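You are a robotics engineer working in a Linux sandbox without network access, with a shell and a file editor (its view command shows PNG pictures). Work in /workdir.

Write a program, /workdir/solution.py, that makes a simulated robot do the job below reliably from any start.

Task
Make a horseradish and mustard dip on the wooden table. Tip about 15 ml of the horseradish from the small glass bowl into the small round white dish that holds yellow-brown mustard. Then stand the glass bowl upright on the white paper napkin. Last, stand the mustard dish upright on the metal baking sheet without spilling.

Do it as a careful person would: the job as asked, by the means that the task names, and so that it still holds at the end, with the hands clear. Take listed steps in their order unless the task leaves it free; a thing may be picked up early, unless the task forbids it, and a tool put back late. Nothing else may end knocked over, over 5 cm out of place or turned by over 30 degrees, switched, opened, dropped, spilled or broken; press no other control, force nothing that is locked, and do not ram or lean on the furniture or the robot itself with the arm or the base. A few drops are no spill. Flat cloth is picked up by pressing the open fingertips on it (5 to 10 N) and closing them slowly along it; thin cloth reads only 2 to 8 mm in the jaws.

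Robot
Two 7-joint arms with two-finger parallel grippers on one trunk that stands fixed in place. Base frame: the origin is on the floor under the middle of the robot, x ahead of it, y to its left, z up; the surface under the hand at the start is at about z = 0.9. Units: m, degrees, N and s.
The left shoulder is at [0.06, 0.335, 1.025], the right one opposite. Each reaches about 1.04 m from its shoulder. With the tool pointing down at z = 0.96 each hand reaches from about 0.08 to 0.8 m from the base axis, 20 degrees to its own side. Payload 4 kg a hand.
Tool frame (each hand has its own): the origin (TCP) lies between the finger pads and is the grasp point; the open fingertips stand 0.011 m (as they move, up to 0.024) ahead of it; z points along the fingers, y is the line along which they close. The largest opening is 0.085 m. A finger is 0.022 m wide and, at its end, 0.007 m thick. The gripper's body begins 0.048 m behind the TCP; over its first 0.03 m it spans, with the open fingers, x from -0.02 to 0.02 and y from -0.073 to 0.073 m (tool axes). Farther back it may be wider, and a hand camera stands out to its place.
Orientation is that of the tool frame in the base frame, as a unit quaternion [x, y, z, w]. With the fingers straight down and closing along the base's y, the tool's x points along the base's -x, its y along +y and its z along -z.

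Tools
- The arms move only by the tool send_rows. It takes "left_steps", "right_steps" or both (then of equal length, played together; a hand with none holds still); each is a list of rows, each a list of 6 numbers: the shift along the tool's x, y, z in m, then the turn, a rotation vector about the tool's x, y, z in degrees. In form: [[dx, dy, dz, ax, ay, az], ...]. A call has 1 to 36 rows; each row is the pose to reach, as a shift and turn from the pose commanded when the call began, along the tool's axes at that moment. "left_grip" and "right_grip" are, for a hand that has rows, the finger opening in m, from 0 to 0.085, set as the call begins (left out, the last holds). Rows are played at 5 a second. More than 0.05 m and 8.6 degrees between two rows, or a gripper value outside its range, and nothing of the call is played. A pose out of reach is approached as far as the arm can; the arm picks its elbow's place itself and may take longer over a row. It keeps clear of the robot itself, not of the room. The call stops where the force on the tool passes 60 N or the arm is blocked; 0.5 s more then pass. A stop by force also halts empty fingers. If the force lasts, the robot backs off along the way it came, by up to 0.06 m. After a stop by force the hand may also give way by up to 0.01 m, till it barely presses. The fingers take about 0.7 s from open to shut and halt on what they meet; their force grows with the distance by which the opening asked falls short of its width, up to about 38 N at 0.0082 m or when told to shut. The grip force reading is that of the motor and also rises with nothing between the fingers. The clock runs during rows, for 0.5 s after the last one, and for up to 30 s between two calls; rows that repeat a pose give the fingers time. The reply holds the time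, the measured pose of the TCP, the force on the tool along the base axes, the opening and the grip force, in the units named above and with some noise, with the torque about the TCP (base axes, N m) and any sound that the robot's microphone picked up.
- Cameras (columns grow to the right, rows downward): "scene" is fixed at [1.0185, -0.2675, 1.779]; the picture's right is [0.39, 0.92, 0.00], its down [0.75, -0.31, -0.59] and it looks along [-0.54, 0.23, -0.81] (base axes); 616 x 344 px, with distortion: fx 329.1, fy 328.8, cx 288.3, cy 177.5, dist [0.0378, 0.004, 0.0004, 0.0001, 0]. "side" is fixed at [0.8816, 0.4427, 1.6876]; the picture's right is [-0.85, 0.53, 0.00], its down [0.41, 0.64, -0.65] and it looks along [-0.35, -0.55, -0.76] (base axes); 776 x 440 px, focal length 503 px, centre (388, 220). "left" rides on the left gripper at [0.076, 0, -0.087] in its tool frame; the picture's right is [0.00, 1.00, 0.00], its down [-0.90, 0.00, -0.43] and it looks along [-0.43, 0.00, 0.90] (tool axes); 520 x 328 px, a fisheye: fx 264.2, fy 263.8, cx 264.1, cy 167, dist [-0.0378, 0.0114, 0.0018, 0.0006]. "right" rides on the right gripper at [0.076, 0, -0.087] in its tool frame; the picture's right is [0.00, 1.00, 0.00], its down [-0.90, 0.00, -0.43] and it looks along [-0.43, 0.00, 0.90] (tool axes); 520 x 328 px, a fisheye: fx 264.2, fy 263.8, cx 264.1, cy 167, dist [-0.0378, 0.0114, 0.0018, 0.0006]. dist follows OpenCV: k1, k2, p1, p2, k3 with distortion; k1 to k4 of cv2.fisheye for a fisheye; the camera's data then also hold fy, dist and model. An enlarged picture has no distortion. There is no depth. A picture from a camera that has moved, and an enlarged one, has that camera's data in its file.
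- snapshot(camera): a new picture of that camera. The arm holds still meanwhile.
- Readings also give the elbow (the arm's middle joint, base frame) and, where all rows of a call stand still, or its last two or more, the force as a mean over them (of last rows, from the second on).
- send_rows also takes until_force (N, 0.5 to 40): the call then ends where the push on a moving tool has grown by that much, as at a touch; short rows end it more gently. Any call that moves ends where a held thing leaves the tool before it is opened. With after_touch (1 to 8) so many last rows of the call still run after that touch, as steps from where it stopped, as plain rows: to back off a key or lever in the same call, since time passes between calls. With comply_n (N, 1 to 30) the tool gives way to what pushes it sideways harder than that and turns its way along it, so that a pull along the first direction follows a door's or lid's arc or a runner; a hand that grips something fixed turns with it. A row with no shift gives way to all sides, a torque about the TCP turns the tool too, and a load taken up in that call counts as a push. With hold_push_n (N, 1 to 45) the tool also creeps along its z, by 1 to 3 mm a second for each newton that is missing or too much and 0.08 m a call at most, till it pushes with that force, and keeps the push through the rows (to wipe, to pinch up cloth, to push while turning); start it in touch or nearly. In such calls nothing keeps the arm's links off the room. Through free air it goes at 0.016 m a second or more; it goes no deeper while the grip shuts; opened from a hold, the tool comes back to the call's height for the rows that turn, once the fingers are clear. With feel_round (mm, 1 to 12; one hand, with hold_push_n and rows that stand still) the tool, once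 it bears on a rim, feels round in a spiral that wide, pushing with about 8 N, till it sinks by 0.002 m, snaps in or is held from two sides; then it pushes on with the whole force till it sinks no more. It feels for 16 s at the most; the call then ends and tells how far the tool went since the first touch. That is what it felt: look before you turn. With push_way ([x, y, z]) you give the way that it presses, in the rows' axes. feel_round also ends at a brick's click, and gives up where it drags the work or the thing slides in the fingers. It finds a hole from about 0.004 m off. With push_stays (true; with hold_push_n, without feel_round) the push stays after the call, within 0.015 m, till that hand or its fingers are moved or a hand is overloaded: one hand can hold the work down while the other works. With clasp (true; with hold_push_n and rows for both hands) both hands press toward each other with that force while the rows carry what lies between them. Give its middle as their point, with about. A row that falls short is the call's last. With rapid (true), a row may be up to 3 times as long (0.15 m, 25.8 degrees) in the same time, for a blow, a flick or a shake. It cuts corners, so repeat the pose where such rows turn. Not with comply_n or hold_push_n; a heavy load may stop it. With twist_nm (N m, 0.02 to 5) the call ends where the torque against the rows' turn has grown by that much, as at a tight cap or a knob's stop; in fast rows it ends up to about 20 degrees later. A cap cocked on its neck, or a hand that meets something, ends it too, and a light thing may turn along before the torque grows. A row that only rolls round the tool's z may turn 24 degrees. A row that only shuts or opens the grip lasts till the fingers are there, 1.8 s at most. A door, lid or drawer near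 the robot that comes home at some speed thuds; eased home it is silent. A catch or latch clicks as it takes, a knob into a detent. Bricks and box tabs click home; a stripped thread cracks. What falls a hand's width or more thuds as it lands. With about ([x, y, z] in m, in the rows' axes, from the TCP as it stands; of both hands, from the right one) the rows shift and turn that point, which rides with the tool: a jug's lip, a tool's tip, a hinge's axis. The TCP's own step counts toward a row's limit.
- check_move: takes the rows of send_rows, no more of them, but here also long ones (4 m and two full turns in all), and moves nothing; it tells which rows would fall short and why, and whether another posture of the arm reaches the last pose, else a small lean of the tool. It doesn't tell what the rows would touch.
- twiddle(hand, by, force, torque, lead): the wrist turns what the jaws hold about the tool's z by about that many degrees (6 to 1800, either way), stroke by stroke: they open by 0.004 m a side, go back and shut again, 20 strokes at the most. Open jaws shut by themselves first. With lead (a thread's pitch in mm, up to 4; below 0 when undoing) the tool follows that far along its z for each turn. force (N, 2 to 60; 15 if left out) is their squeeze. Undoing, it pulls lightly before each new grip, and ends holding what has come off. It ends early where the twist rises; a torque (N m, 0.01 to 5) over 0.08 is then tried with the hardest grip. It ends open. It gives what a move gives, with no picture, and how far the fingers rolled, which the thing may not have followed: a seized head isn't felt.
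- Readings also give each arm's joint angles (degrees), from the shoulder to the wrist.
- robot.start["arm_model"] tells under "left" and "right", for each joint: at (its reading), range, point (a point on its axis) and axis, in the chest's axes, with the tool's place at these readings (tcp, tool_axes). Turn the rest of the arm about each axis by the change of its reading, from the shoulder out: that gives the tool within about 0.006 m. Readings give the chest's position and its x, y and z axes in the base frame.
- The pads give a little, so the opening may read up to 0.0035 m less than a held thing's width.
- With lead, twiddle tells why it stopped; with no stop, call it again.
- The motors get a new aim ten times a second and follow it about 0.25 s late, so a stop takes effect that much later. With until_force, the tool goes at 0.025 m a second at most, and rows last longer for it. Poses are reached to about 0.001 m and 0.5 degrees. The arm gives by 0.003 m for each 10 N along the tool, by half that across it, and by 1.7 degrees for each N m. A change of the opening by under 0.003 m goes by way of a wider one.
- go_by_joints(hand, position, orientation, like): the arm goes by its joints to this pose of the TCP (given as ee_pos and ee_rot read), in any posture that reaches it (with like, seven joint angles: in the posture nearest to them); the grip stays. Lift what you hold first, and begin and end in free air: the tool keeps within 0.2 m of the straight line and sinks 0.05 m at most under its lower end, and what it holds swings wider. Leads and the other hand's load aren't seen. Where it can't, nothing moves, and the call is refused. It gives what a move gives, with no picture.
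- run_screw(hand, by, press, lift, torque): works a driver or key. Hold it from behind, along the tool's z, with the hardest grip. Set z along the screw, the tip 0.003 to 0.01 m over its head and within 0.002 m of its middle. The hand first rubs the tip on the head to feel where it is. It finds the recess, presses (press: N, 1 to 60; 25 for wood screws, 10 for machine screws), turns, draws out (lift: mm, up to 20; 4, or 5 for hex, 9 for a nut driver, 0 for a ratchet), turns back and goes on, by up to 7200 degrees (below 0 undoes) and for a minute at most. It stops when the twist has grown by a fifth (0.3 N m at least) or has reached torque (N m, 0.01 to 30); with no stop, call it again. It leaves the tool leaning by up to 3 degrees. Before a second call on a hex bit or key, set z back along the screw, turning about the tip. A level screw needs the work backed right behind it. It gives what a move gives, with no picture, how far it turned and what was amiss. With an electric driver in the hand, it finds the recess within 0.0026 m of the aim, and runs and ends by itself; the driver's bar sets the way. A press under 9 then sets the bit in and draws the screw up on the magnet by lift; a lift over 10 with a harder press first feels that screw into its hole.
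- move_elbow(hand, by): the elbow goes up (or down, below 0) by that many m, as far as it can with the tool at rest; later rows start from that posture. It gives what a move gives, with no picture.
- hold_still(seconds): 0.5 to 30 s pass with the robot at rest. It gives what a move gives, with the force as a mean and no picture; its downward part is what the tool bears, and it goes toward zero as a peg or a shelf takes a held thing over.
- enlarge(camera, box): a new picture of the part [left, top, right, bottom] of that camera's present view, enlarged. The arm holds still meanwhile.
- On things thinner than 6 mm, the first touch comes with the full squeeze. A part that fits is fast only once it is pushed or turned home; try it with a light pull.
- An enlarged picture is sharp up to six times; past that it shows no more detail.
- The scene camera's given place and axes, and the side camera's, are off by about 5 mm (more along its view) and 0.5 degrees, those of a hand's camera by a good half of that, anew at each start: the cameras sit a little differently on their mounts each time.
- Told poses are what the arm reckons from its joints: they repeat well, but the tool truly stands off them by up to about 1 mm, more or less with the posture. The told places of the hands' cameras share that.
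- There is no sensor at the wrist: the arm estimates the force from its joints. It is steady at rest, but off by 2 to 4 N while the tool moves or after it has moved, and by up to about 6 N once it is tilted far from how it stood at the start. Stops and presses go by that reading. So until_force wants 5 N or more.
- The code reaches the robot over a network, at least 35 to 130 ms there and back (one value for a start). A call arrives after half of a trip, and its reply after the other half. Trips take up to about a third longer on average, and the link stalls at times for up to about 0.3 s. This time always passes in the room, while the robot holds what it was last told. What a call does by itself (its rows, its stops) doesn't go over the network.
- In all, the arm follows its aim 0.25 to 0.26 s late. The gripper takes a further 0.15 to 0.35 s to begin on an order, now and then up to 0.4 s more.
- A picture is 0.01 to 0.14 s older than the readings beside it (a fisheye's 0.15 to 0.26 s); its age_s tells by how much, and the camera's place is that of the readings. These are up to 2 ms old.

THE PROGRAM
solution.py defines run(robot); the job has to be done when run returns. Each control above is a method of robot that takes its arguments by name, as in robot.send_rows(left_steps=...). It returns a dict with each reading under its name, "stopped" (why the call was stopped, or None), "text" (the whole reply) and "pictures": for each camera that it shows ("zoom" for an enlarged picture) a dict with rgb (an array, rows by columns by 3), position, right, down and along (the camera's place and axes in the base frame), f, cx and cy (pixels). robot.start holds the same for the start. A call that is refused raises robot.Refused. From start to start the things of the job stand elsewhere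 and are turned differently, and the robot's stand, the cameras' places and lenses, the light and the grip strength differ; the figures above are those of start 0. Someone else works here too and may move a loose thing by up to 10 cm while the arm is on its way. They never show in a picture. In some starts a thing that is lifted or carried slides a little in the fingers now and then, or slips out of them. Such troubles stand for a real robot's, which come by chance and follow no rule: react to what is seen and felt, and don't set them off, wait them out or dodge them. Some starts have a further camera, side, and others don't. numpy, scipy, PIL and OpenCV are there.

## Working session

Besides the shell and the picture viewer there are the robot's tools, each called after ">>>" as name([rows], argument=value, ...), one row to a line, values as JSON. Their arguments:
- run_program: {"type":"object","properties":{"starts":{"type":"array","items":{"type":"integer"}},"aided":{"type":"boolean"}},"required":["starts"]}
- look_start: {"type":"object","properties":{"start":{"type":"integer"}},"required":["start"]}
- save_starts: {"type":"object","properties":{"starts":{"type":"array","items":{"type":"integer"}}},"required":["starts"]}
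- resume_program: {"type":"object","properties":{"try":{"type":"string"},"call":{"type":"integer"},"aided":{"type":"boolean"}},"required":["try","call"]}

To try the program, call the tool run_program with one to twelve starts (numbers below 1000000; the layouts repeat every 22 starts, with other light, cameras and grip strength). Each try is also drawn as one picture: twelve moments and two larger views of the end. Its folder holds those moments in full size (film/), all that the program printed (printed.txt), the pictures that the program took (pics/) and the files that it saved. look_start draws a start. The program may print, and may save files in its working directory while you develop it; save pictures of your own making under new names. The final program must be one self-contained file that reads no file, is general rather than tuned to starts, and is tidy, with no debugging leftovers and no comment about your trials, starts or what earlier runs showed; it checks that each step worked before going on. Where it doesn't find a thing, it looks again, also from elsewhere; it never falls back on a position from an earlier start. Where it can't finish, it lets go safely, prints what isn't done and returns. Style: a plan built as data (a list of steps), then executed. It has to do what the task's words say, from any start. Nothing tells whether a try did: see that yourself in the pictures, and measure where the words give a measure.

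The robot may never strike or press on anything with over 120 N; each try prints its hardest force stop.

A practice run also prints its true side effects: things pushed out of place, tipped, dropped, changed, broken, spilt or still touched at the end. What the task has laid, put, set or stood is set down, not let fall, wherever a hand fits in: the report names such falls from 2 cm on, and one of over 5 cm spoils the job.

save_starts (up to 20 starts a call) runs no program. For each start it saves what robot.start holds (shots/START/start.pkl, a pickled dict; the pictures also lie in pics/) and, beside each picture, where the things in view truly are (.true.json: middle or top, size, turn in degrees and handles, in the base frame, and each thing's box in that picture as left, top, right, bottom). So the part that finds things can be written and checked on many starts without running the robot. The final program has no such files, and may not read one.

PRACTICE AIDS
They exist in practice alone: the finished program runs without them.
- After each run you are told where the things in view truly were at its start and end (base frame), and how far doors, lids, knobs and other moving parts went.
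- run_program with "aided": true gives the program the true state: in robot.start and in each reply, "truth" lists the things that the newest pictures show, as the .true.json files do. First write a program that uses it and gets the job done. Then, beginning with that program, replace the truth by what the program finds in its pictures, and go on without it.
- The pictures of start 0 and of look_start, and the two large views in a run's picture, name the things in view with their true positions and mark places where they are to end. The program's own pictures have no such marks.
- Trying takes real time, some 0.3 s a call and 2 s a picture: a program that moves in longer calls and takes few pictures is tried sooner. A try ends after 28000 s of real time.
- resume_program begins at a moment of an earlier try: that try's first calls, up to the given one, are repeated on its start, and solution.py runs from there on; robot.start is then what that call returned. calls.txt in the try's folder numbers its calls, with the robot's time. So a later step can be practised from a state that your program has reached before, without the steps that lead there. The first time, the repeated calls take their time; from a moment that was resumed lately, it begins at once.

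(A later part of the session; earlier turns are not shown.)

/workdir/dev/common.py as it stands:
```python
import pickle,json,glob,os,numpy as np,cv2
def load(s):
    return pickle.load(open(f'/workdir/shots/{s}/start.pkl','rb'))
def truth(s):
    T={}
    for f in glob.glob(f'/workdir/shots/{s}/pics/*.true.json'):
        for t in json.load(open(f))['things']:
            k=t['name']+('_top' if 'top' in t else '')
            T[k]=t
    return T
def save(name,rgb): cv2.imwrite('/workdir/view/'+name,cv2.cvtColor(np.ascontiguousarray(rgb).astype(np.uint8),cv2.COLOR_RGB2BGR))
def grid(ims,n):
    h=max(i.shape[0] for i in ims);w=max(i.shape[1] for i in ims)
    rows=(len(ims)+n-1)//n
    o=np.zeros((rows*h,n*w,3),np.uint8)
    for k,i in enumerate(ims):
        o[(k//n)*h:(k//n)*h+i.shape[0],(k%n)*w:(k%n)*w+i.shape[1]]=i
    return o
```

View /workdir/view/h0.png

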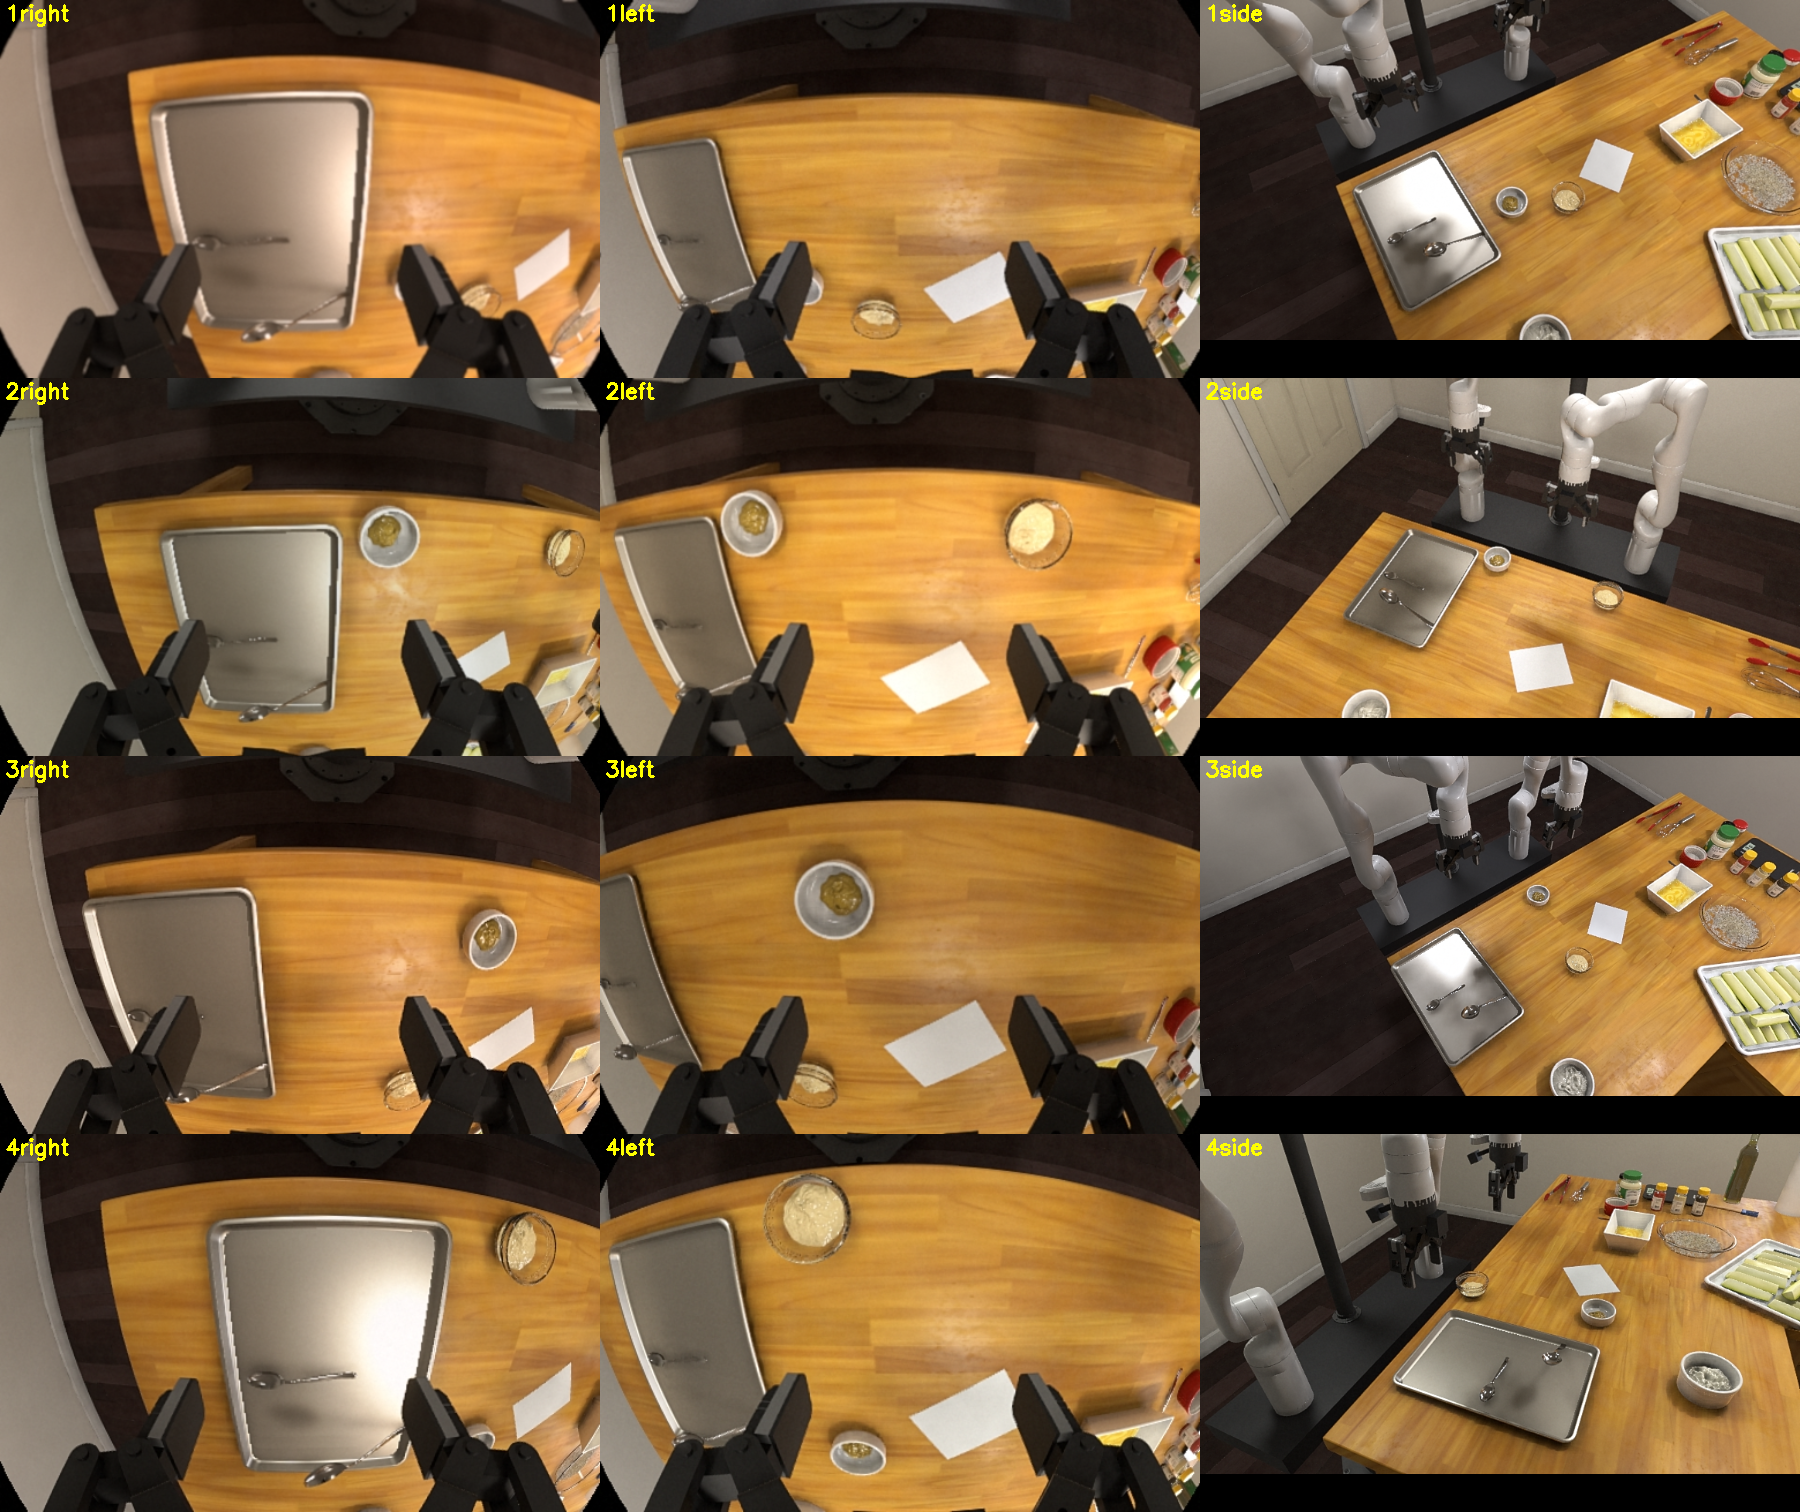

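```bash
cd /workdir; cat > dev/lib0.py <<'E'
import numpy as np, cv2, pickle, json
from scipy.spatial.transform import Rotation as Rot, Slerp
def down(yaw):
    """fingers down; yaw 0: tool x = -X"""
    return Rot.from_euler('z',yaw,degrees=True)*Rot.from_quat([0,1,0,0])
class Bot:
    def __init__(s,robot):
        s.r=robot; s.last=robot.start; s.n=0; s.log=[]
    def pose(s,h): return np.array(s.last[h+'_ee_pos']),Rot.from_quat(s.last[h+'_ee_rot'])
    def keep(s,tag,rep=None):
        rep=rep or s.last
        s.log.append((tag,rep))
    def dump(s):
        pickle.dump(s.log,open('log.pkl','wb'))
    def path(s,h,poses,grip=None,**kw):
        for i in range(0,len(poses),36):
            p0,R0=s.pose(h)
            rows=[list(R0.inv().apply(p-p0))+list((R0.inv()*R).as_rotvec(degrees=True)) for p,R in poses[i:i+36]]
            a={h+'_steps':[[float(v) for v in r] for r in rows]}
            if grip is not None: a[h+'_grip']=grip
            s.last=s.r.send_rows(**a,**kw)
            if s.last['stopped']: print('STOP',s.last['stopped']); break
        return s.last
    def move(s,h,p,R=None,step=0.04,ang=7.5,grip=None,**kw):
        p0,R0=s.pose(h); p=np.array(p,float)
        if R is None: R=R0
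        n=max(1,int(np.ceil(max(np.linalg.norm(p-p0)/step,np.degrees((R0.inv()*R).magnitude())/ang))))
        sl=Slerp([0,1],Rot.concatenate([R0,R]))
        return s.path(h,[(p0+(p-p0)*k/n,sl(k/n)) for k in range(1,n+1)],grip,**kw)
    def grip(s,h,w,n=1):
        s.last=s.r.send_rows(**{h+'_steps':[[0]*6]*n,h+'_grip':w}); return s.last
    def snap(s,c,tag=''):
        r=s.r.snapshot(camera=c); s.keep(tag,r); return r
    def zoom(s,c,box,tag=''):
        r=s.r.enlarge(camera=c,box=[int(v) for v in box]); s.keep(tag,r); return r
def project(cam,P):
    P=np.asarray(P,float); d=P-cam['position']
    x,y,z=d@cam['right'],d@cam['down'],d@cam['along']
    m=cam.get('model')
    if m=='fisheye':
        r=np.hypot(x,y)+1e-12; t=np.arctan2(r,z); k=cam['dist']
        td=t*(1+k[0]*t**2+k[1]*t**4+k[2]*t**6+k[3]*t**8); a,b=x*td/r,y*td/r
    else:
        a,b=x/z,y/z
        if m=='radial':
            k1,k2,p1,p2,k3=cam['dist']; r2=a*a+b*b; g=1+k1*r2+k2*r2**2+k3*r2**3
            a,b=a*g+2*p1*a*b+p2*(r2+2*a*a),b*g+p1*(r2+2*b*b)+2*p2*a*b
    return np.stack([cam['cx']+cam['f']*a,cam['cy']+cam.get('fy',cam['f'])*b],-1)
def thing(rep,name):
    tr=rep['truth']
    if isinstance(tr,dict): tr=tr.get('things',tr)
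    for t in tr:
        if t['name']==name: return t
E
cat dev/lib0.py > solution.py; cat >> solution.py <<'E'
def run(robot):
    b=Bot(robot)
    print(robot.start['truth'])
    B=np.array(thing(robot.start,'small glass bowl')['centre']); D=np.array(thing(robot.start,'mustard dish')['centre'])
    for c in ('scene','side'):
        cam=robot.start['pictures'][c]
        for P in (B,D):
            u=project(cam,P); b.zoom(c,[u[0]-50,u[1]-30,u[0]+50,u[1]+30],c)
    b.move('right',[0.35,-0.35,1.2])
    for P in (B,D):
        r=b.move('left',[P[0]+0.0,P[1],1.02],down(0)); print(r['text'],list(r['pictures']),list(r))
        r=b.snap('left','top'); print(r['text'])
        u=project(r['pictures']['left'],P)
        r=b.zoom('left',[u[0]-90,u[1]-80,u[0]+90,u[1]+80],'topz'); print(r['text'],{k:v for k,v in r['pictures']['zoom'].items() if k!='rgb'})
    for P in (B,D):
        R=down(90)*Rot.from_euler('y',-50,degrees=True)
        z=R.apply([0,0,1]); print(z,R.apply([1,0,0]))
        r=b.move('left',[P[0],P[1],1.1],R)
        R=down(-90)*Rot.from_euler('y',50,degrees=True)
        break
    b.dump()
E
python3 - <<'E'
import sys; sys.path.insert(0,'/workdir/dev')
from lib0 import *
for yaw in (90,-90):
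  for t in (50,-50):
    R=down(yaw)*Rot.from_euler('y',t,degrees=True); print(yaw,t,R.apply([0,0,1]).round(2),R.apply([1,0,0]).round(2))
E
```

```text
90 50 [-0.   -0.77 -0.64] [-0.   -0.64  0.77]
90 -50 [ 0.    0.77 -0.64] [-0.   -0.64 -0.77]
-90 50 [-0.    0.77 -0.64] [-0.    0.64  0.77]
-90 -50 [ 0.   -0.77 -0.64] [-0.    0.64 -0.77]
```

```bash
cd /workdir; cat dev/lib0.py > solution.py; cat >> solution.py <<'E'
def run(robot):
    b=Bot(robot)
    print(robot.start['truth'])
    B=np.array(thing(robot.start,'small glass bowl')['centre']); D=np.array(thing(robot.start,'mustard dish')['centre'])
    for c in ('scene','side'):
        cam=robot.start['pictures'][c]
        for P in (B,D):
            u=project(cam,P); b.zoom(c,[u[0]-50,u[1]-30,u[0]+50,u[1]+30],c)
    b.move('right',[0.35,-0.4,1.2])
    for P in (B,D):
        r=b.move('left',[P[0]+0.02,P[1],1.02],down(0)); print(r['text'],list(r['pictures']),list(r))
        r=b.snap('left','top'); print(r['text'])
        u=project(r['pictures']['left'],P)
        r=b.zoom('left',[u[0]-90,max(0,u[1]-80),u[0]+90,u[1]+80],'topz'); print(r['text'],{k:v for k,v in r['pictures']['zoom'].items() if k!='rgb'})
    R=down(-90)*Rot.from_euler('y',-50,degrees=True)
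    b.move('left',[D[0],D[1]+0.08,1.1],R)
    for P in (D,B):
        r=b.move('left',[P[0],P[1]+0.07,0.99],R); print(r['text'])
        r=b.snap('left','side')
        u=project(r['pictures']['left'],P)
        r=b.zoom('left',[u[0]-90,max(0,u[1]-60),u[0]+90,u[1]+60],'sidez')
    b.move('left',[B[0],B[1]+0.08,1.1],R)
    b.dump()
E
```

```text
(no output)
```

>>> run_program(starts=[0], aided=true)

```text
start 0: the program ran to its end; ended at 14 s after 19 calls; force stops 0; side effects: none; picture: runs/003_start0/film.png
truly, at the start (base frame, m): small glass bowl middle [0.554, -0.06, 0.923], turned 130.0 degrees; mustard dish middle [0.398, -0.035, 0.915], turned 109.0 degrees; paper napkin middle [0.658, 0.218, 0.901], its own corners [[0.569, 0.25, 0.9], [0.65, 0.124, 0.9], [0.65, 0.124, 0.901], [0.569, 0.25, 0.901]], 54% lying open; baking sheet top [0.555, -0.287, 0.904], turned 1.0 degrees; baking sheet middle [0.555, -0.287, 0.909], turned 1.0 degrees; teaspoon middle [0.562, -0.322, 0.911], turned -89.0 degrees; spoon middle [0.667, -0.238, 0.952], turned -88.0 degrees
truly, at the end (base frame, m): small glass bowl middle [0.554, -0.06, 0.923], turned 130.0 degrees; mustard dish middle [0.398, -0.035, 0.915], turned 109.0 degrees; paper napkin middle [0.658, 0.218, 0.901], its own corners [[0.569, 0.25, 0.9], [0.65, 0.124, 0.9], [0.65, 0.124, 0.901], [0.569, 0.25, 0.901]], 54% lying open; baking sheet top [0.556, -0.287, 0.904], turned 1.0 degrees; baking sheet middle [0.556, -0.287, 0.909], turned 1.0 degrees; teaspoon middle [0.562, -0.322, 0.911], turned -89.0 degrees; spoon middle [0.671, -0.236, 0.955], turned -88.0 degrees
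sp_force', 'right_joint angles', 'right_elbow', "left joints allow a turn about the tool's z of", 'chest position', 'chest axes', 'truth', 'pictures']
taken
2.53 times; it has an f, cx and cy of its own {'position': array([ 0.3411, -0.0327,  1.1075]), 'right': array([ 8.0e-04,  1.0e+00, -4.4e-03]), 'down': array([0.9029, 0.0011, 0.4298]), 'along': array([ 0.4298, -0.0043, -0.9029]), 'f': 667.6, 'cx': 266.6, 'cy': 385.9, 'age_s': 0.261}
time_s: 10.9
left_ee_pos: [0.3967, 0.0353, 0.9899]
left_ee_rot: [0.642, 0.64, -0.3, 0.297]
left_ft_force: [0.1, -0.7, 1.7]
left_torque: [0.32, -0.11, -0.16]
left_width: 0.0851
left_grasp_force: 0.0
left_joint angles: [-26.1, 92.5, -127.0, 118.5, 77.8, 73.7, 174.2]
left_elbow: [0.4311, 0.529, 1.0109]
right_ee_pos: [0.35, -0.4004, 1.2005]
right_ee_rot: [0.0, 1.0, 0.001, 0.001]
right_ft_force: [-0.4, -0.6, 0.1]
right_torque: [0.03, -0.04, 0.1]
right_width: 0.0851
right_grasp_force: 0.1
right_joint angles: [-89.6, 16.3, -100.0, 78.0, 16.5, 104.2, 173.4]
right_elbow: [0.0481, -0.442, 1.4299]
left joints allow a turn about the tool's z of: [0.0, -360.0]
chest position: [-0.0001, 0.0001, 1.0249]
chest axes: [[1.0, 0.0, 0.0], [0.0, 1.0, 0.0], [0.0, 0.0, 1.0]]
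STOP stopped in row 1 (left hand): the arm was blocked (upper arm on something outside); the commanded pose is now the measured one
time_s: 12.8
left_ee_pos: [0.4291, 0.0357, 0.9978]
left_ee_rot: [0.642, 0.641, -0.288, 0.305]
left_ft_force: [-2.5, -0.7, -1.1]
left_torque: [-0.19, -0.37, -0.06]
left_width: 0.0851
left_grasp_force: 0.0
left_joint angles: [-18.0, 99.6, -139.0, 113.8, 83.9, 89.1, 175.8]
left_elbow: [0.4501, 0.4739, 0.959]
right_ee_pos: [0.3496, -0.4009, 1.2005]
right_ee_rot: [0.0, 1.0, 0.001, 0.001]
right_ft_force: [-0.4, 0.1, 0.0]
right_torque: [-0.04, -0.01, 0.0]
right_width: 0.0851
right_grasp_force: 0.0
right_joint angles: [-89.6, 16.3, -100.0, 78.0, 16.5, 104.2, 173.4]
right_elbow: [0.0481, -0.442, 1.4299]
left joints allow a turn about the tool's z of: [0.0, -360.0]
the left upper arm leant on something, up to 44 N
chest position: [-0.0004, -0.0002, 1.0249]
chest axes: [[1.0, -0.0001, 0.0003], [0.0001, 1.0, 0.0003], [-0.0003, -0.0003, 1.0]]
hardest press of base, trunk or arm so far: 40 N
stops so far: 1
stopped in row 1 (left hand): the arm was blocked (upper arm on something outside); the commanded pose is now the measured one
STOP stopped in row 1 (left hand): the arm was blocked (upper arm on something outside); the commanded pose is now the measured one
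```

```bash
cd /workdir/runs/003_start0; ls -R . | head -80; cat calls.txt; head -c 5000 printed.txt
```

```text
.:
calls.txt
film
film.png
log.pkl
pics
printed.txt
solution.py

./film:
00_0s.png
01_0s.png
02_6s.png
03_6s.png
04_6s.png
05_6s.png
06_11s.png
07_11s.png
08_11s.png
09_11s.png
10_14s.png
11_14s.png

./pics:
000_left.json
000_left.png
000_right.json
000_right.png
000_scene.json
000_scene.png
000_side.json
000_side.png
001_zoom.json
001_zoom.png
002_zoom.json
002_zoom.png
003_zoom.json
003_zoom.png
004_zoom.json
004_zoom.png
007_left.json
007_left.png
008_zoom.json
008_zoom.png
011_left.json
011_left.png
012_zoom.json
012_zoom.png
015_left.json
015_left.png
017_zoom.json
017_zoom.png
019_left.json
019_left.png
020_zoom.json
020_zoom.png
1 0.1 s enlarge
2 0.1 s enlarge
3 0.2 s enlarge
4 0.2 s enlarge
5 2.3 s send_rows
6 4.3 s send_rows
7 4.3 s snapshot
8 4.4 s enlarge
9 5.9 s send_rows
10 6.0 s snapshot
11 6.0 s enlarge
12 9.8 s send_rows
13 10.9 s send_rows
14 10.9 s snapshot
15 11.0 s enlarge
16 12.8 s send_rows
17 12.8 s snapshot
18 12.9 s enlarge
19 13.8 s send_rows
[{'name': 'small glass bowl', 'centre': [0.554, -0.06, 0.923], 'size': [0.09, 0.09, 0.046], 'yaw': 130.0, 'tilt': 0, 'foot_top_z': [0.9, 0.946]}, {'name': 'mustard dish', 'centre': [0.398, -0.035, 0.915], 'size': [0.084, 0.084, 0.031], 'yaw': 109.0, 'tilt': 0, 'foot_top_z': [0.9, 0.931]}, {'name': 'paper napkin', 'centre': [0.658, 0.218, 0.901], 'corners': [[0.751, 0.19, 0.9], [0.67, 0.316, 0.9], [0.569, 0.25, 0.9], [0.65, 0.124, 0.9]], 'top_z': 0.901, 'own_corners': [[0.569, 0.25, 0.9], [0.65, 0.124, 0.9], [0.65, 0.124, 0.901], [0.569, 0.25, 0.901]], 'lies_open': 0.54}, {'name': 'baking sheet', 'top': [0.555, -0.287, 0.904], 'size': [0.355, 0.235], 'yaw': 1.0}, {'name': 'baking sheet', 'centre':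 [0.555, -0.287, 0.909], 'size': [0.39, 0.27, 0.018], 'yaw': 1.0, 'tilt': 0, 'foot_top_z': [0.9, 0.918]}, {'name': 'teaspoon', 'centre': [0.562, -0.322, 0.911], 'size': [0.14, 0.029, 0.014], 'yaw': -89.0, 'tilt': 0, 'foot_top_z': [0.904, 0.918], 'handles': [[0.562, -0.303, 0.911]]}, {'name': 'spoon', 'centre': [0.667, -0.238, 0.952], 'size': [0.189, 0.039, 0.018], 'yaw': -88.0, 'tilt': 27, 'foot_top_z': [0.901, 1.004], 'handles': [[0.666, -0.215, 0.94]]}]
time_s: 4.3
left_ee_pos: [0.5731, -0.0612, 1.0203]
left_ee_rot: [-0.001, 1.0, 0.002, 0.0]
left_ft_force: [-2.8, 1.6, -0.8]
left_torque: [-0.32, -0.31, 0.0]
left_width: 0.0851
left_grasp_force: 0.1
left_joint angles: [31.4, 55.0, -28.2, 26.8, 23.3, 100.9, 136.0]
left_elbow: [0.3559, 0.1571, 1.2689]
right_ee_pos: [0.3499, -0.4001, 1.2005]
right_ee_rot: [0.0, 1.0, 0.001, 0.001]
right_ft_force: [-0.7, -1.4, -0.6]
right_torque: [0.22, -0.02, 0.03]
right_width: 0.0851
right_grasp_force: 0.0
right_joint angles: [-89.6, 16.3, -100.0, 78.0, 16.5, 104.2, 173.4]
right_elbow: [0.0481, -0.4419, 1.431]
left joints allow a turn about the tool's z of: [40.0, -320.0]
chest position: [-0.0001, 0.0001, 1.0249]
chest axes: [[1.0, 0.0, 0.0], [0.0, 1.0, 0.0], [0.0, 0.0, 1.0]] [] ['stopped', 'text', 'time_s', 'left_ee_pos', 'left_ee_rot', 'left_ft_force', 'left_torque', 'left_width', 'left_grasp_force', 'left_joint angles', 'left_elbow', 'right_ee_pos', 'right_ee_rot', 'right_ft_force', 'right_torque', 'right_width', 'right_grasp_force', 'right_joint angles', 'right_elbow', "left joints allow a turn about the tool's z of", 'chest position', 'chest axes', 'truth', 'pictures']
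taken
2.54 times; it has an f, cx and cy of its own {'position': array([ 0.4967, -0.0613,  1.1063]), 'right': array([8.0e-04, 1.0e+00, 3.8e-03]), 'down': array([ 0.9031, -0.0024,  0.4294]), 'along': array([ 0.4294,  0.0031, -0.9031]), 'f': 672.0, 'cx': 260.2, 'cy': 374.2, 'age_s': 0.236}
time_s: 5.9
left_ee_pos: [0.4178, -0.0333, 1.0199]
left_ee_rot: [0.0, 1.0, -0.003, 0.0]
left_ft_force: [-0.2, 1.2, -1.0]
left_torque: [0.01, -0.09, 0.1]
left_width: 0.0851
left_grasp_force: 0.0
left_joint angles: [26.5, 32.5, -33.4, 72.4, 17.3, 79.9, 121.3]
left_elbow: [0.262, 0.2358, 1.3819]
right_ee_pos: [0.3499, -0.4001, 1.2005]
right_ee_rot: [0.0, 1.0, 0.001, 0.001]
right_ft_force: [-0.8, -0.1, 0.3]
right_torque: [0.04, -0.05, 0.04]
right_width: 0.0851
right_grasp_force: 0.0
right_joint angles: [-89.6, 16.3, -100.0, 78.0, 16.5, 104.2, 173.4]
right_elbow: [0.0481, -0.442, 1.4299]
left joints allow a turn about the tool's z of: [80.0, -350.0]
chest position: [-0.0001, 0.0001, 1.0249]
chest axes: [[1.0, 0.0, 0.0], [0.0, 1.0, 0.0], [0.0, 0.0, 1.0]] [] ['stopped', 'text', 'time_s', 'left_ee_pos', 'left_ee_rot', 'left_ft_force', 'left_torque', 'left_width', 'left_grasp_force', 'left_joint angles', 'left_elbow', 'right_ee_pos', 'right_ee_rot', 'right_ft_force', 'right_torque', 'right_width', 'right_grasp_force', 'right_joint angles', 'right_elbow', "left joints allow a turn about the tool's z of", 'chest position', 'chest axes', 'truth', 'pictures']
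taken
2.53 times; it has an f, cx and cy of its own {'position': array([ 0.3411, -0.0327,  1.1075]), 'right': array([ 8.0e-04,  1.0e+00, -4.4e-03]), 'down': array([0.9029, 0.0011, 0.4298]), 'along': array([ 0.4298, -0.0043, -0.9029]), 'f': 667.6, 'cx': 266.6, 'cy': 385.9, 'age_s': 0.261}
time_s: 10.9
left_ee_pos: [0.3967, 0.0353, 0.9899]
left_ee_rot: [0.642, 0.64, -0.3, 0.297]
left_ft_force: [0.1, -0.7, 1.7]
left_torque: [0.32, -0.11, -0.16]
left_width: 0.0851
left_grasp_force: 0.0
left_joint angles: [-26.1, 92.5, -127.0, 118.5, 77.8, 73.7, 174.2]
left_elbow: [0.4311, 0.529, 1.0109]
right_ee_pos: [0.35, -0.4004, 1.2005]
right_ee_rot: [0.0, 1.0, 0.001, 0.001]
right_ft_force: [-0.4, -0.6, 0.1]
right_torque: [0.03, -0.04, 0.1]
right_width: 0.0851
right_grasp_force: 0.1
right_joint angles: [-89.6, 16.3, -100.0, 78.0, 16.5, 104.2, 173.4]
right_elbow: [0.0481, -0.442, 1.4299]
left joints allow a turn about the tool's z of: [0.0, -360.0]
chest position: [-0.0001, 0.0001, 1.0249]
chest axes: [[1.0, 0.0, 0.0], [0.0, 1.0, 0.0], [0.0, 0.0, 1.0]]
STOP stopped in row 1 (left hand): the arm was blocked (upper arm on something outside); the commanded pose is now the measured one
time_s: 12.8
left_ee_pos: [
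```

View /workdir/runs/003_start0/film.png

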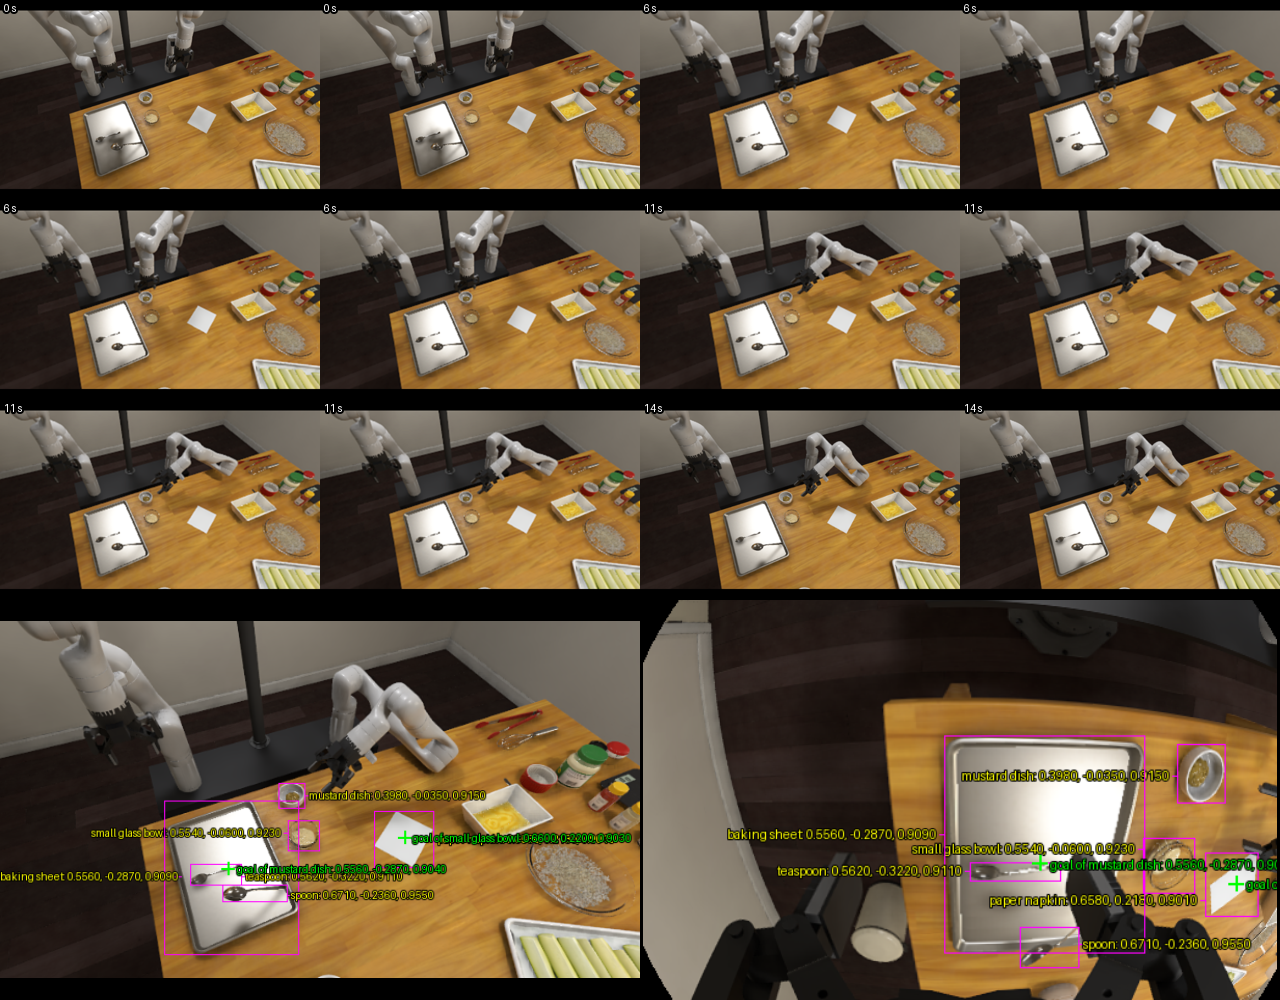

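```bash
cd /workdir/dev; cat > sheet.py <<'E'
import sys,glob
from common import *
d=sys.argv[1]; pat=sys.argv[2] if len(sys.argv)>2 else '*'; n=int(sys.argv[3]) if len(sys.argv)>3 else 4
W=int(sys.argv[4]) if len(sys.argv)>4 else 460
d=sorted(glob.glob(f'/workdir/runs/{d}*'))[-1]
fs=[f for f in sorted(glob.glob(f'{d}/pics/{pat}.png')) if '000_' not in f]
if len(sys.argv)>5: fs=eval('fs['+sys.argv[5]+']')
ims=[]
for f in fs:
    i=cv2.imread(f)[...,::-1]; i=cv2.resize(i,(W,int(W*i.shape[0]/i.shape[1])),interpolation=cv2.INTER_AREA).copy()
    cv2.putText(i,os.path.basename(f)[:-4],(5,16),0,.5,(255,0,255),1); ims.append(i)
save('sheet.png',grid(ims,n)); print(d,len(ims))
E
python3 sheet.py 003 '*' 3 620
```

```text
/workdir/runs/003_start0 12
```

View /workdir/view/sheet.png

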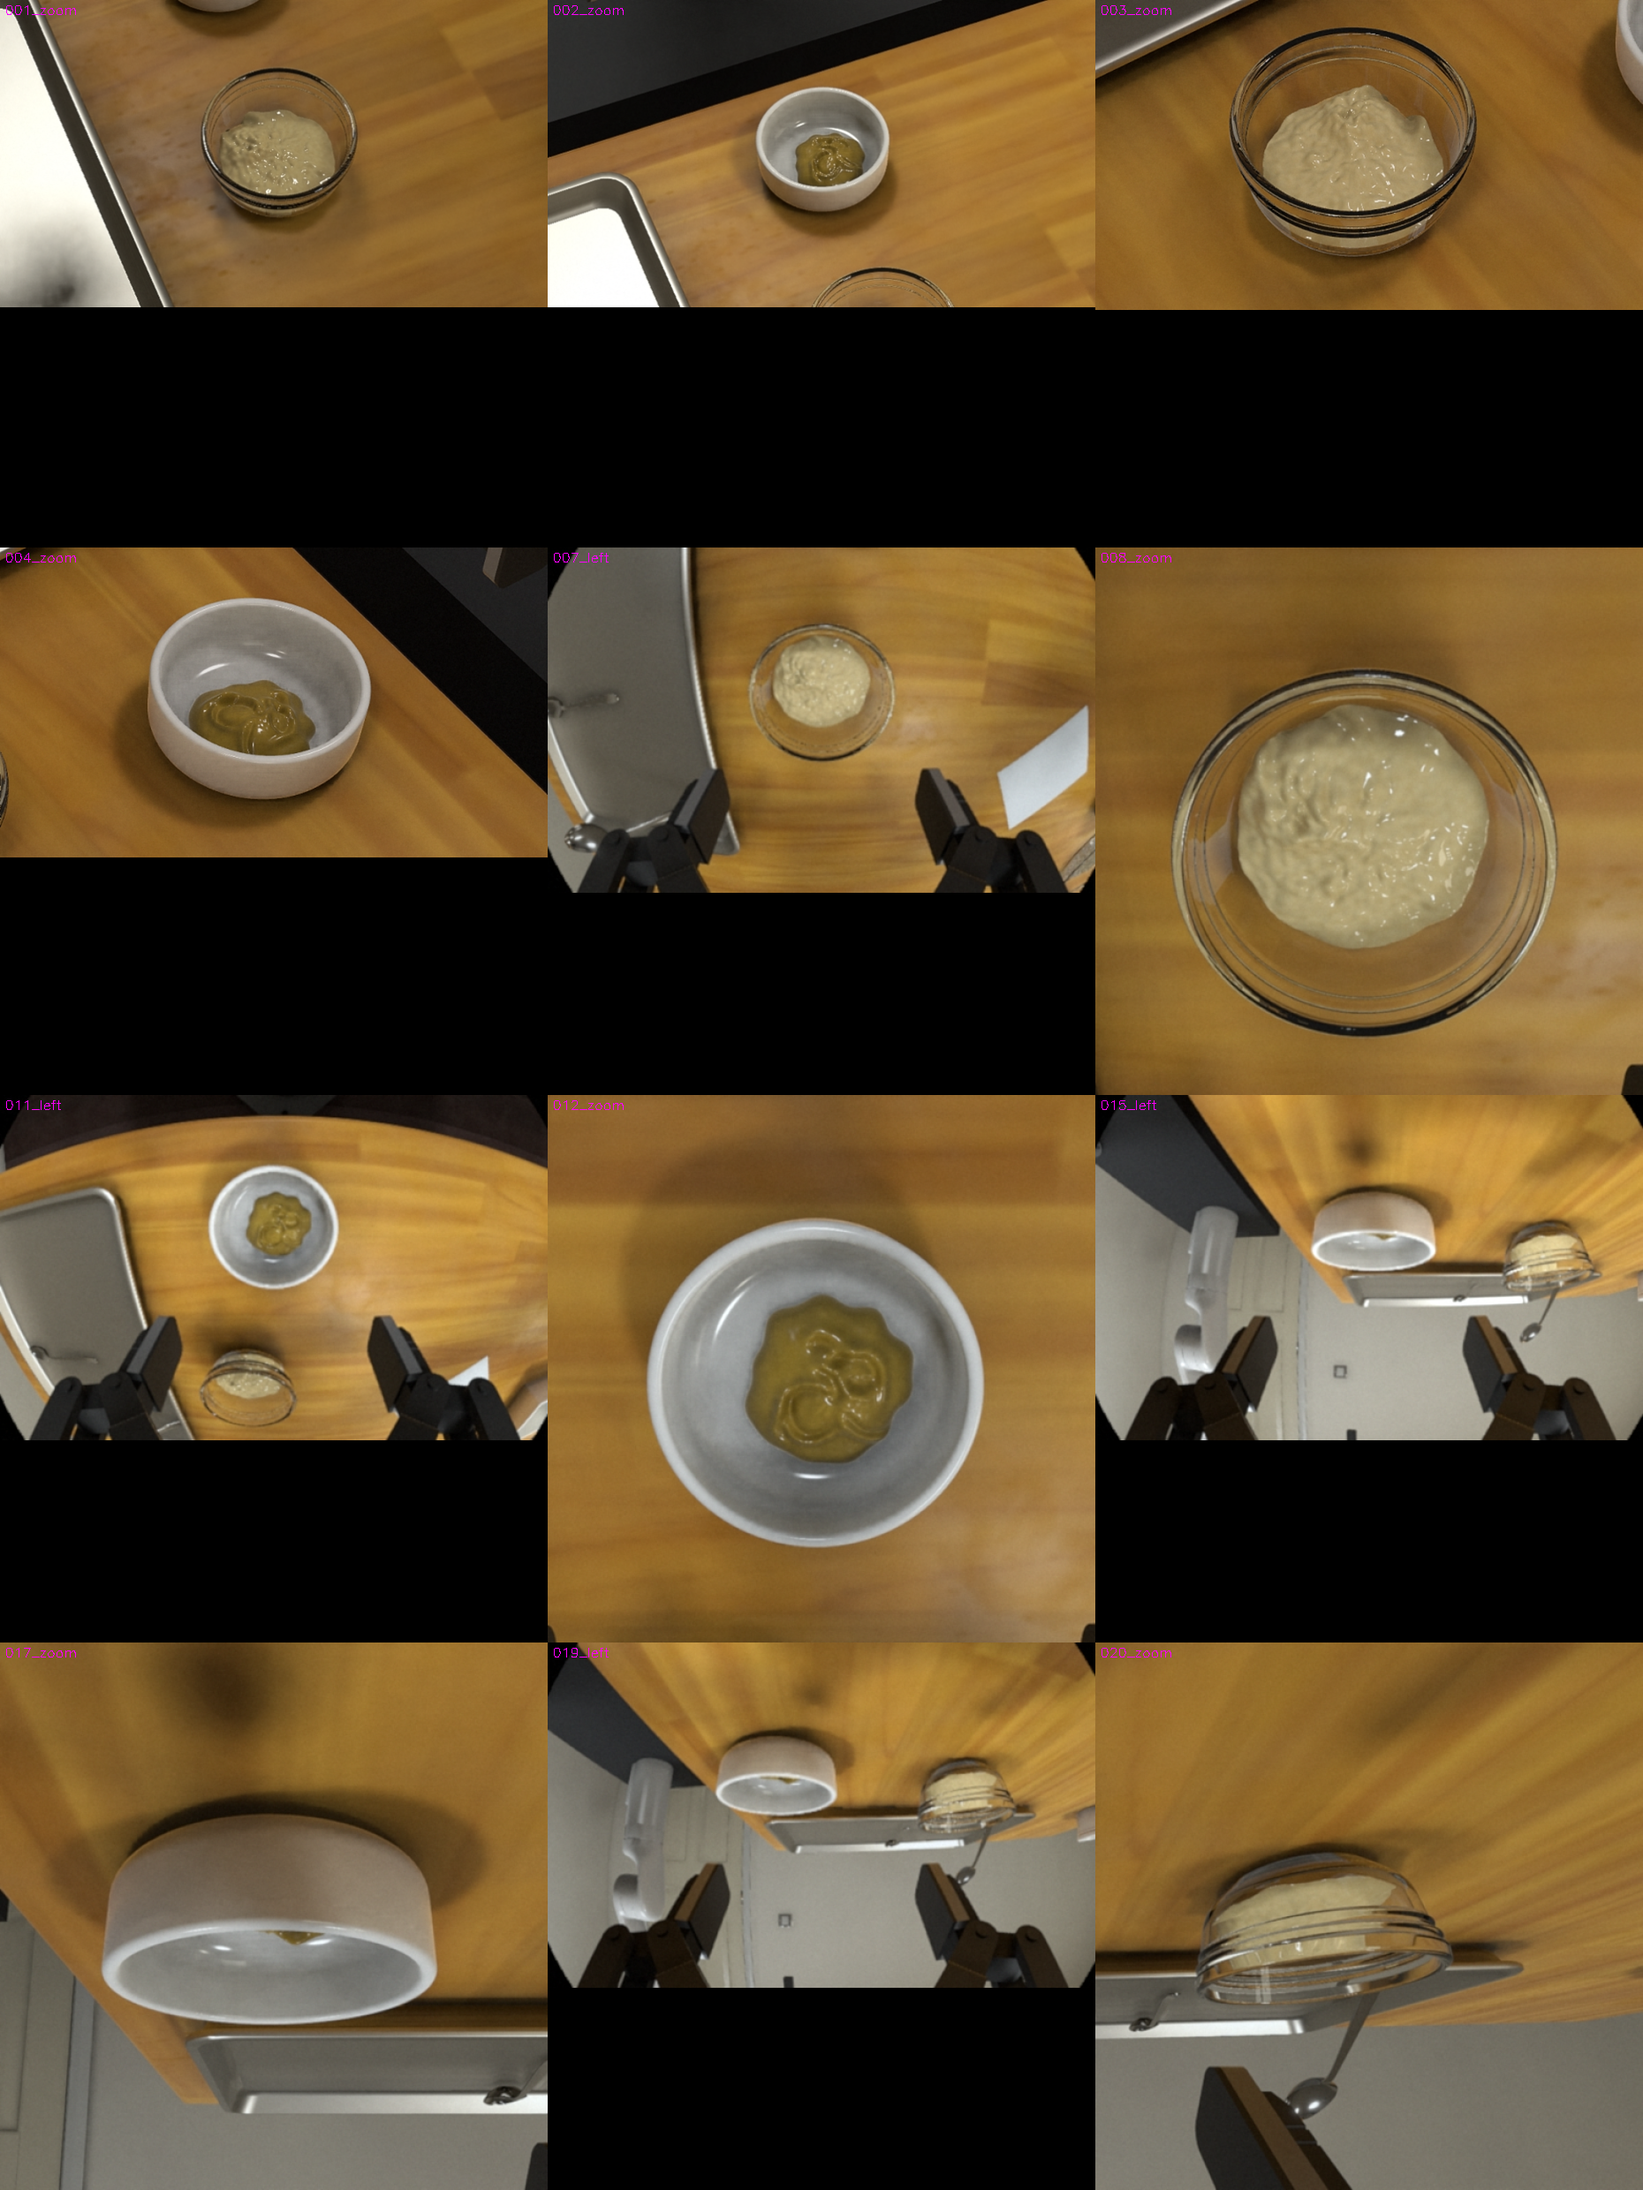

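```bash
cd /workdir; cat dev/lib0.py > solution.py; cat >> solution.py <<'E'
def brief(b,h,tag=''):
    r=b.last; print(tag,r['time_s'],r[h+'_ee_pos'],'F',r[h+'_ft_force'],'w',r[h+'_width'],r[h+'_grasp_force'],'q',r[h+'_joint angles'],'el',r[h+'_elbow'])
def tr(r):
    for n in ('small glass bowl','mustard dish'): print('   ',thing(r,n))
    for t in r['truth']:
        if t['name'] not in ('small glass bowl','mustard dish','paper napkin','baking sheet','teaspoon','spoon'): print('   ',t)
def run(robot):
    b=Bot(robot); h='left'
    B=np.array(thing(robot.start,'small glass bowl')['centre']); D=np.array(thing(robot.start,'mustard dish')['centre'])
    b.move('right',[0.35,-0.4,1.2])
    R=down(90)
    G=np.array([B[0]-0.043,B[1],0.946+0.010])
    b.move(h,G+[0,0,0.1],R,grip=0.026); brief(b,h)
    b.move(h,G,R,step=0.015); brief(b,h)
    b.snap(h); b.grip(h,0.0); brief(b,h,'grip'); b.grip(h,0.0,3); brief(b,h,'grip'); tr(b.snap(h))
    p0,R0=b.pose(h)
    b.move(h,G+[0,0,0.07],R,step=0.015); brief(b,h,'lift'); tr(b.snap(h))
    cam=robot.start['pictures']['side']
    u=project(cam,B+[0,0,0.07]); b.zoom('side',[u[0]-70,u[1]-50,u[0]+70,u[1]+50])
    lip=np.array([B[0],B[1]+0.044,0.946]); lt=R0.inv().apply(lip-p0)
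    def at(th):
        t=np.radians(th); dz=max(hh*np.cos(t)-d*np.sin(t) for d,hh in [(0,0),(0.002,0.012),(0.008,0.03),(0.018,0.046)])
        Rr=R*Rot.from_euler('y',th,degrees=True)
        return np.array([D[0],D[1]-0.008,0.931+0.012+dz])-Rr.apply(lt),Rr
    b.move(h,at(0)[0]+[0,0,0.02],R,step=0.02)
    b.path(h,[at(t) for t in range(0,31,5)]); brief(b,h)
    u=project(cam,D+[0,0,0.03]); cs=robot.start['pictures']['scene']; v=project(cs,D+[0,0,0.03])
    for th in range(40,101,10):
        b.path(h,[at(th-5),at(th)]+[at(th)]*5); brief(b,h,th)
        tr(b.snap(h)); b.zoom('side',[u[0]-70,u[1]-50,u[0]+70,u[1]+50]); b.zoom('scene',[v[0]-45,v[1]-30,v[0]+45,v[1]+30])
    b.path(h,[at(t) for t in range(100,-1,-5)]); brief(b,h); print(b.last['text'])
    b.move(h,G+[0,0,0.07],R,step=0.02); b.move(h,G,R,step=0.01); brief(b,h); b.grip(h,0.026); b.move(h,G+[0,0,0.1],R,step=0.02)
    for P in (B,D):
        b.move(h,[P[0],P[1]+0.03,1.03],R); r=b.snap(h); tr(r)
        u=project(r['pictures']['left'],P)
        r=b.zoom('left',[u[0]-90,max(0,u[1]-80),u[0]+90,u[1]+80],'topz')
    b.dump()
E
```

```text
(no output)
```

>>> run_program(starts=[0], aided=true)

```text
start 0: the program crashed; ended at 29 s after 41 calls; force stops 0; side effects: horseradish bowl tipped; horseradish bowl is still touched; picture: runs/004_start0/film.png
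truly, at the start (base frame, m): small glass bowl middle [0.554, -0.06, 0.923], turned 130.0 degrees; mustard dish middle [0.398, -0.035, 0.915], turned 109.0 degrees; paper napkin middle [0.658, 0.218, 0.901], its own corners [[0.569, 0.25, 0.9], [0.65, 0.124, 0.9], [0.65, 0.124, 0.901], [0.569, 0.25, 0.901]], 54% lying open; baking sheet top [0.555, -0.287, 0.904], turned 1.0 degrees; baking sheet middle [0.555, -0.287, 0.909], turned 1.0 degrees; teaspoon middle [0.562, -0.322, 0.911], turned -89.0 degrees; spoon middle [0.667, -0.238, 0.952], turned -88.0 degrees
truly, at the end (base frame, m): small glass bowl middle [0.392, -0.071, 0.986], turned 167.0 degrees; mustard dish middle [0.398, -0.035, 0.915], turned 109.0 degrees; paper napkin middle [0.658, 0.218, 0.901], its own corners [[0.569, 0.25, 0.9], [0.65, 0.124, 0.9], [0.65, 0.124, 0.901], [0.569, 0.25, 0.901]], 54% lying open; baking sheet top [0.556, -0.287, 0.904], turned 1.0 degrees; baking sheet middle [0.556, -0.287, 0.909], turned 1.0 degrees; teaspoon middle [0.562, -0.322, 0.911], turned -89.0 degrees; spoon middle [0.671, -0.236, 0.955], turned -88.0 degrees
395, -0.083, 0.976], 'size': [0.09, 0.09, 0.046], 'yaw': 147.0, 'tilt': 71, 'foot_top_z': [0.909, 1.044]}
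    {'name': 'mustard dish', 'centre': [0.398, -0.035, 0.915], 'size': [0.084, 0.084, 0.031], 'yaw': 109.0, 'tilt': 0, 'foot_top_z': [0.9, 0.931]}
80 26.1 [0.3576, -0.0366, 0.9876] F [-0.7, -1.4, 0.0] w 0.0048 35.8 q [-34.9, 86.0, -87.4, 132.5, -37.7, -9.3, 125.5] el [0.3973, 0.5789, 1.06]
    {'name': 'small glass bowl', 'centre': [0.395, -0.078, 0.98], 'size': [0.09, 0.09, 0.046], 'yaw': 157.0, 'tilt': 80, 'foot_top_z': [0.913, 1.046]}
    {'name': 'mustard dish', 'centre': [0.398, -0.035, 0.915], 'size': [0.084, 0.084, 0.031], 'yaw': 109.0, 'tilt': 0, 'foot_top_z': [0.9, 0.931]}
90 28.2 [0.3563, -0.0301, 0.9863] F [-2.5, -1.0, 0.0] w 0.0048 35.5 q [-37.5, 99.1, -86.1, 132.3, -29.9, -5.9, 130.2] el [0.3841, 0.592, 0.9639]
    {'name': 'small glass bowl', 'centre': [0.393, -0.072, 0.986], 'size': [0.09, 0.09, 0.046], 'yaw': 167.0, 'tilt': 89, 'foot_top_z': [0.922, 1.049]}
    {'name': 'mustard dish', 'centre': [0.398, -0.035, 0.915], 'size': [0.084, 0.084, 0.031], 'yaw': 109.0, 'tilt': 0, 'foot_top_z': [0.9, 0.931]}
STOP stopped in row 2 (left hand): the arm was blocked (upper arm on something outside); the commanded pose is now the measured one
100 29.2 [0.3553, -0.0292, 0.9859] F [-1.5, -1.2, -0.1] w 0.0048 35.2 q [-37.6, 99.0, -85.7, 132.0, -29.4, -4.8, 130.5] el [0.3829, 0.5931, 0.9651]
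    {'name': 'small glass bowl', 'centre': [0.392, -0.071, 0.986], 'size': [0.09, 0.09, 0.046], 'yaw': 167.0, 'tilt': 89, 'foot_top_z': [0.923, 1.049]}
    {'name': 'mustard dish', 'centre': [0.398, -0.035, 0.915], 'size': [0.084, 0.084, 0.031], 'yaw': 109.0, 'tilt': 0, 'foot_top_z': [0.9, 0.931]}
Traceback (most recent call last):
  File "solution.py", line 84, in run
    b.path(h,[at(t) for t in range(100,-1,-5)]); brief(b,h); print(b.last['text'])
    ~~~~~~^^^^^^^^^^^^^^^^^^^^^^^^^^^^^^^^^^^^^
  File "solution.py", line 21, in path
    s.last=s.r.send_rows(**a,**kw)
           ~~~~~~~~~~~~~^^^^^^^^^^
Refused: row 1 steps farther than a row can; nothing moved
```

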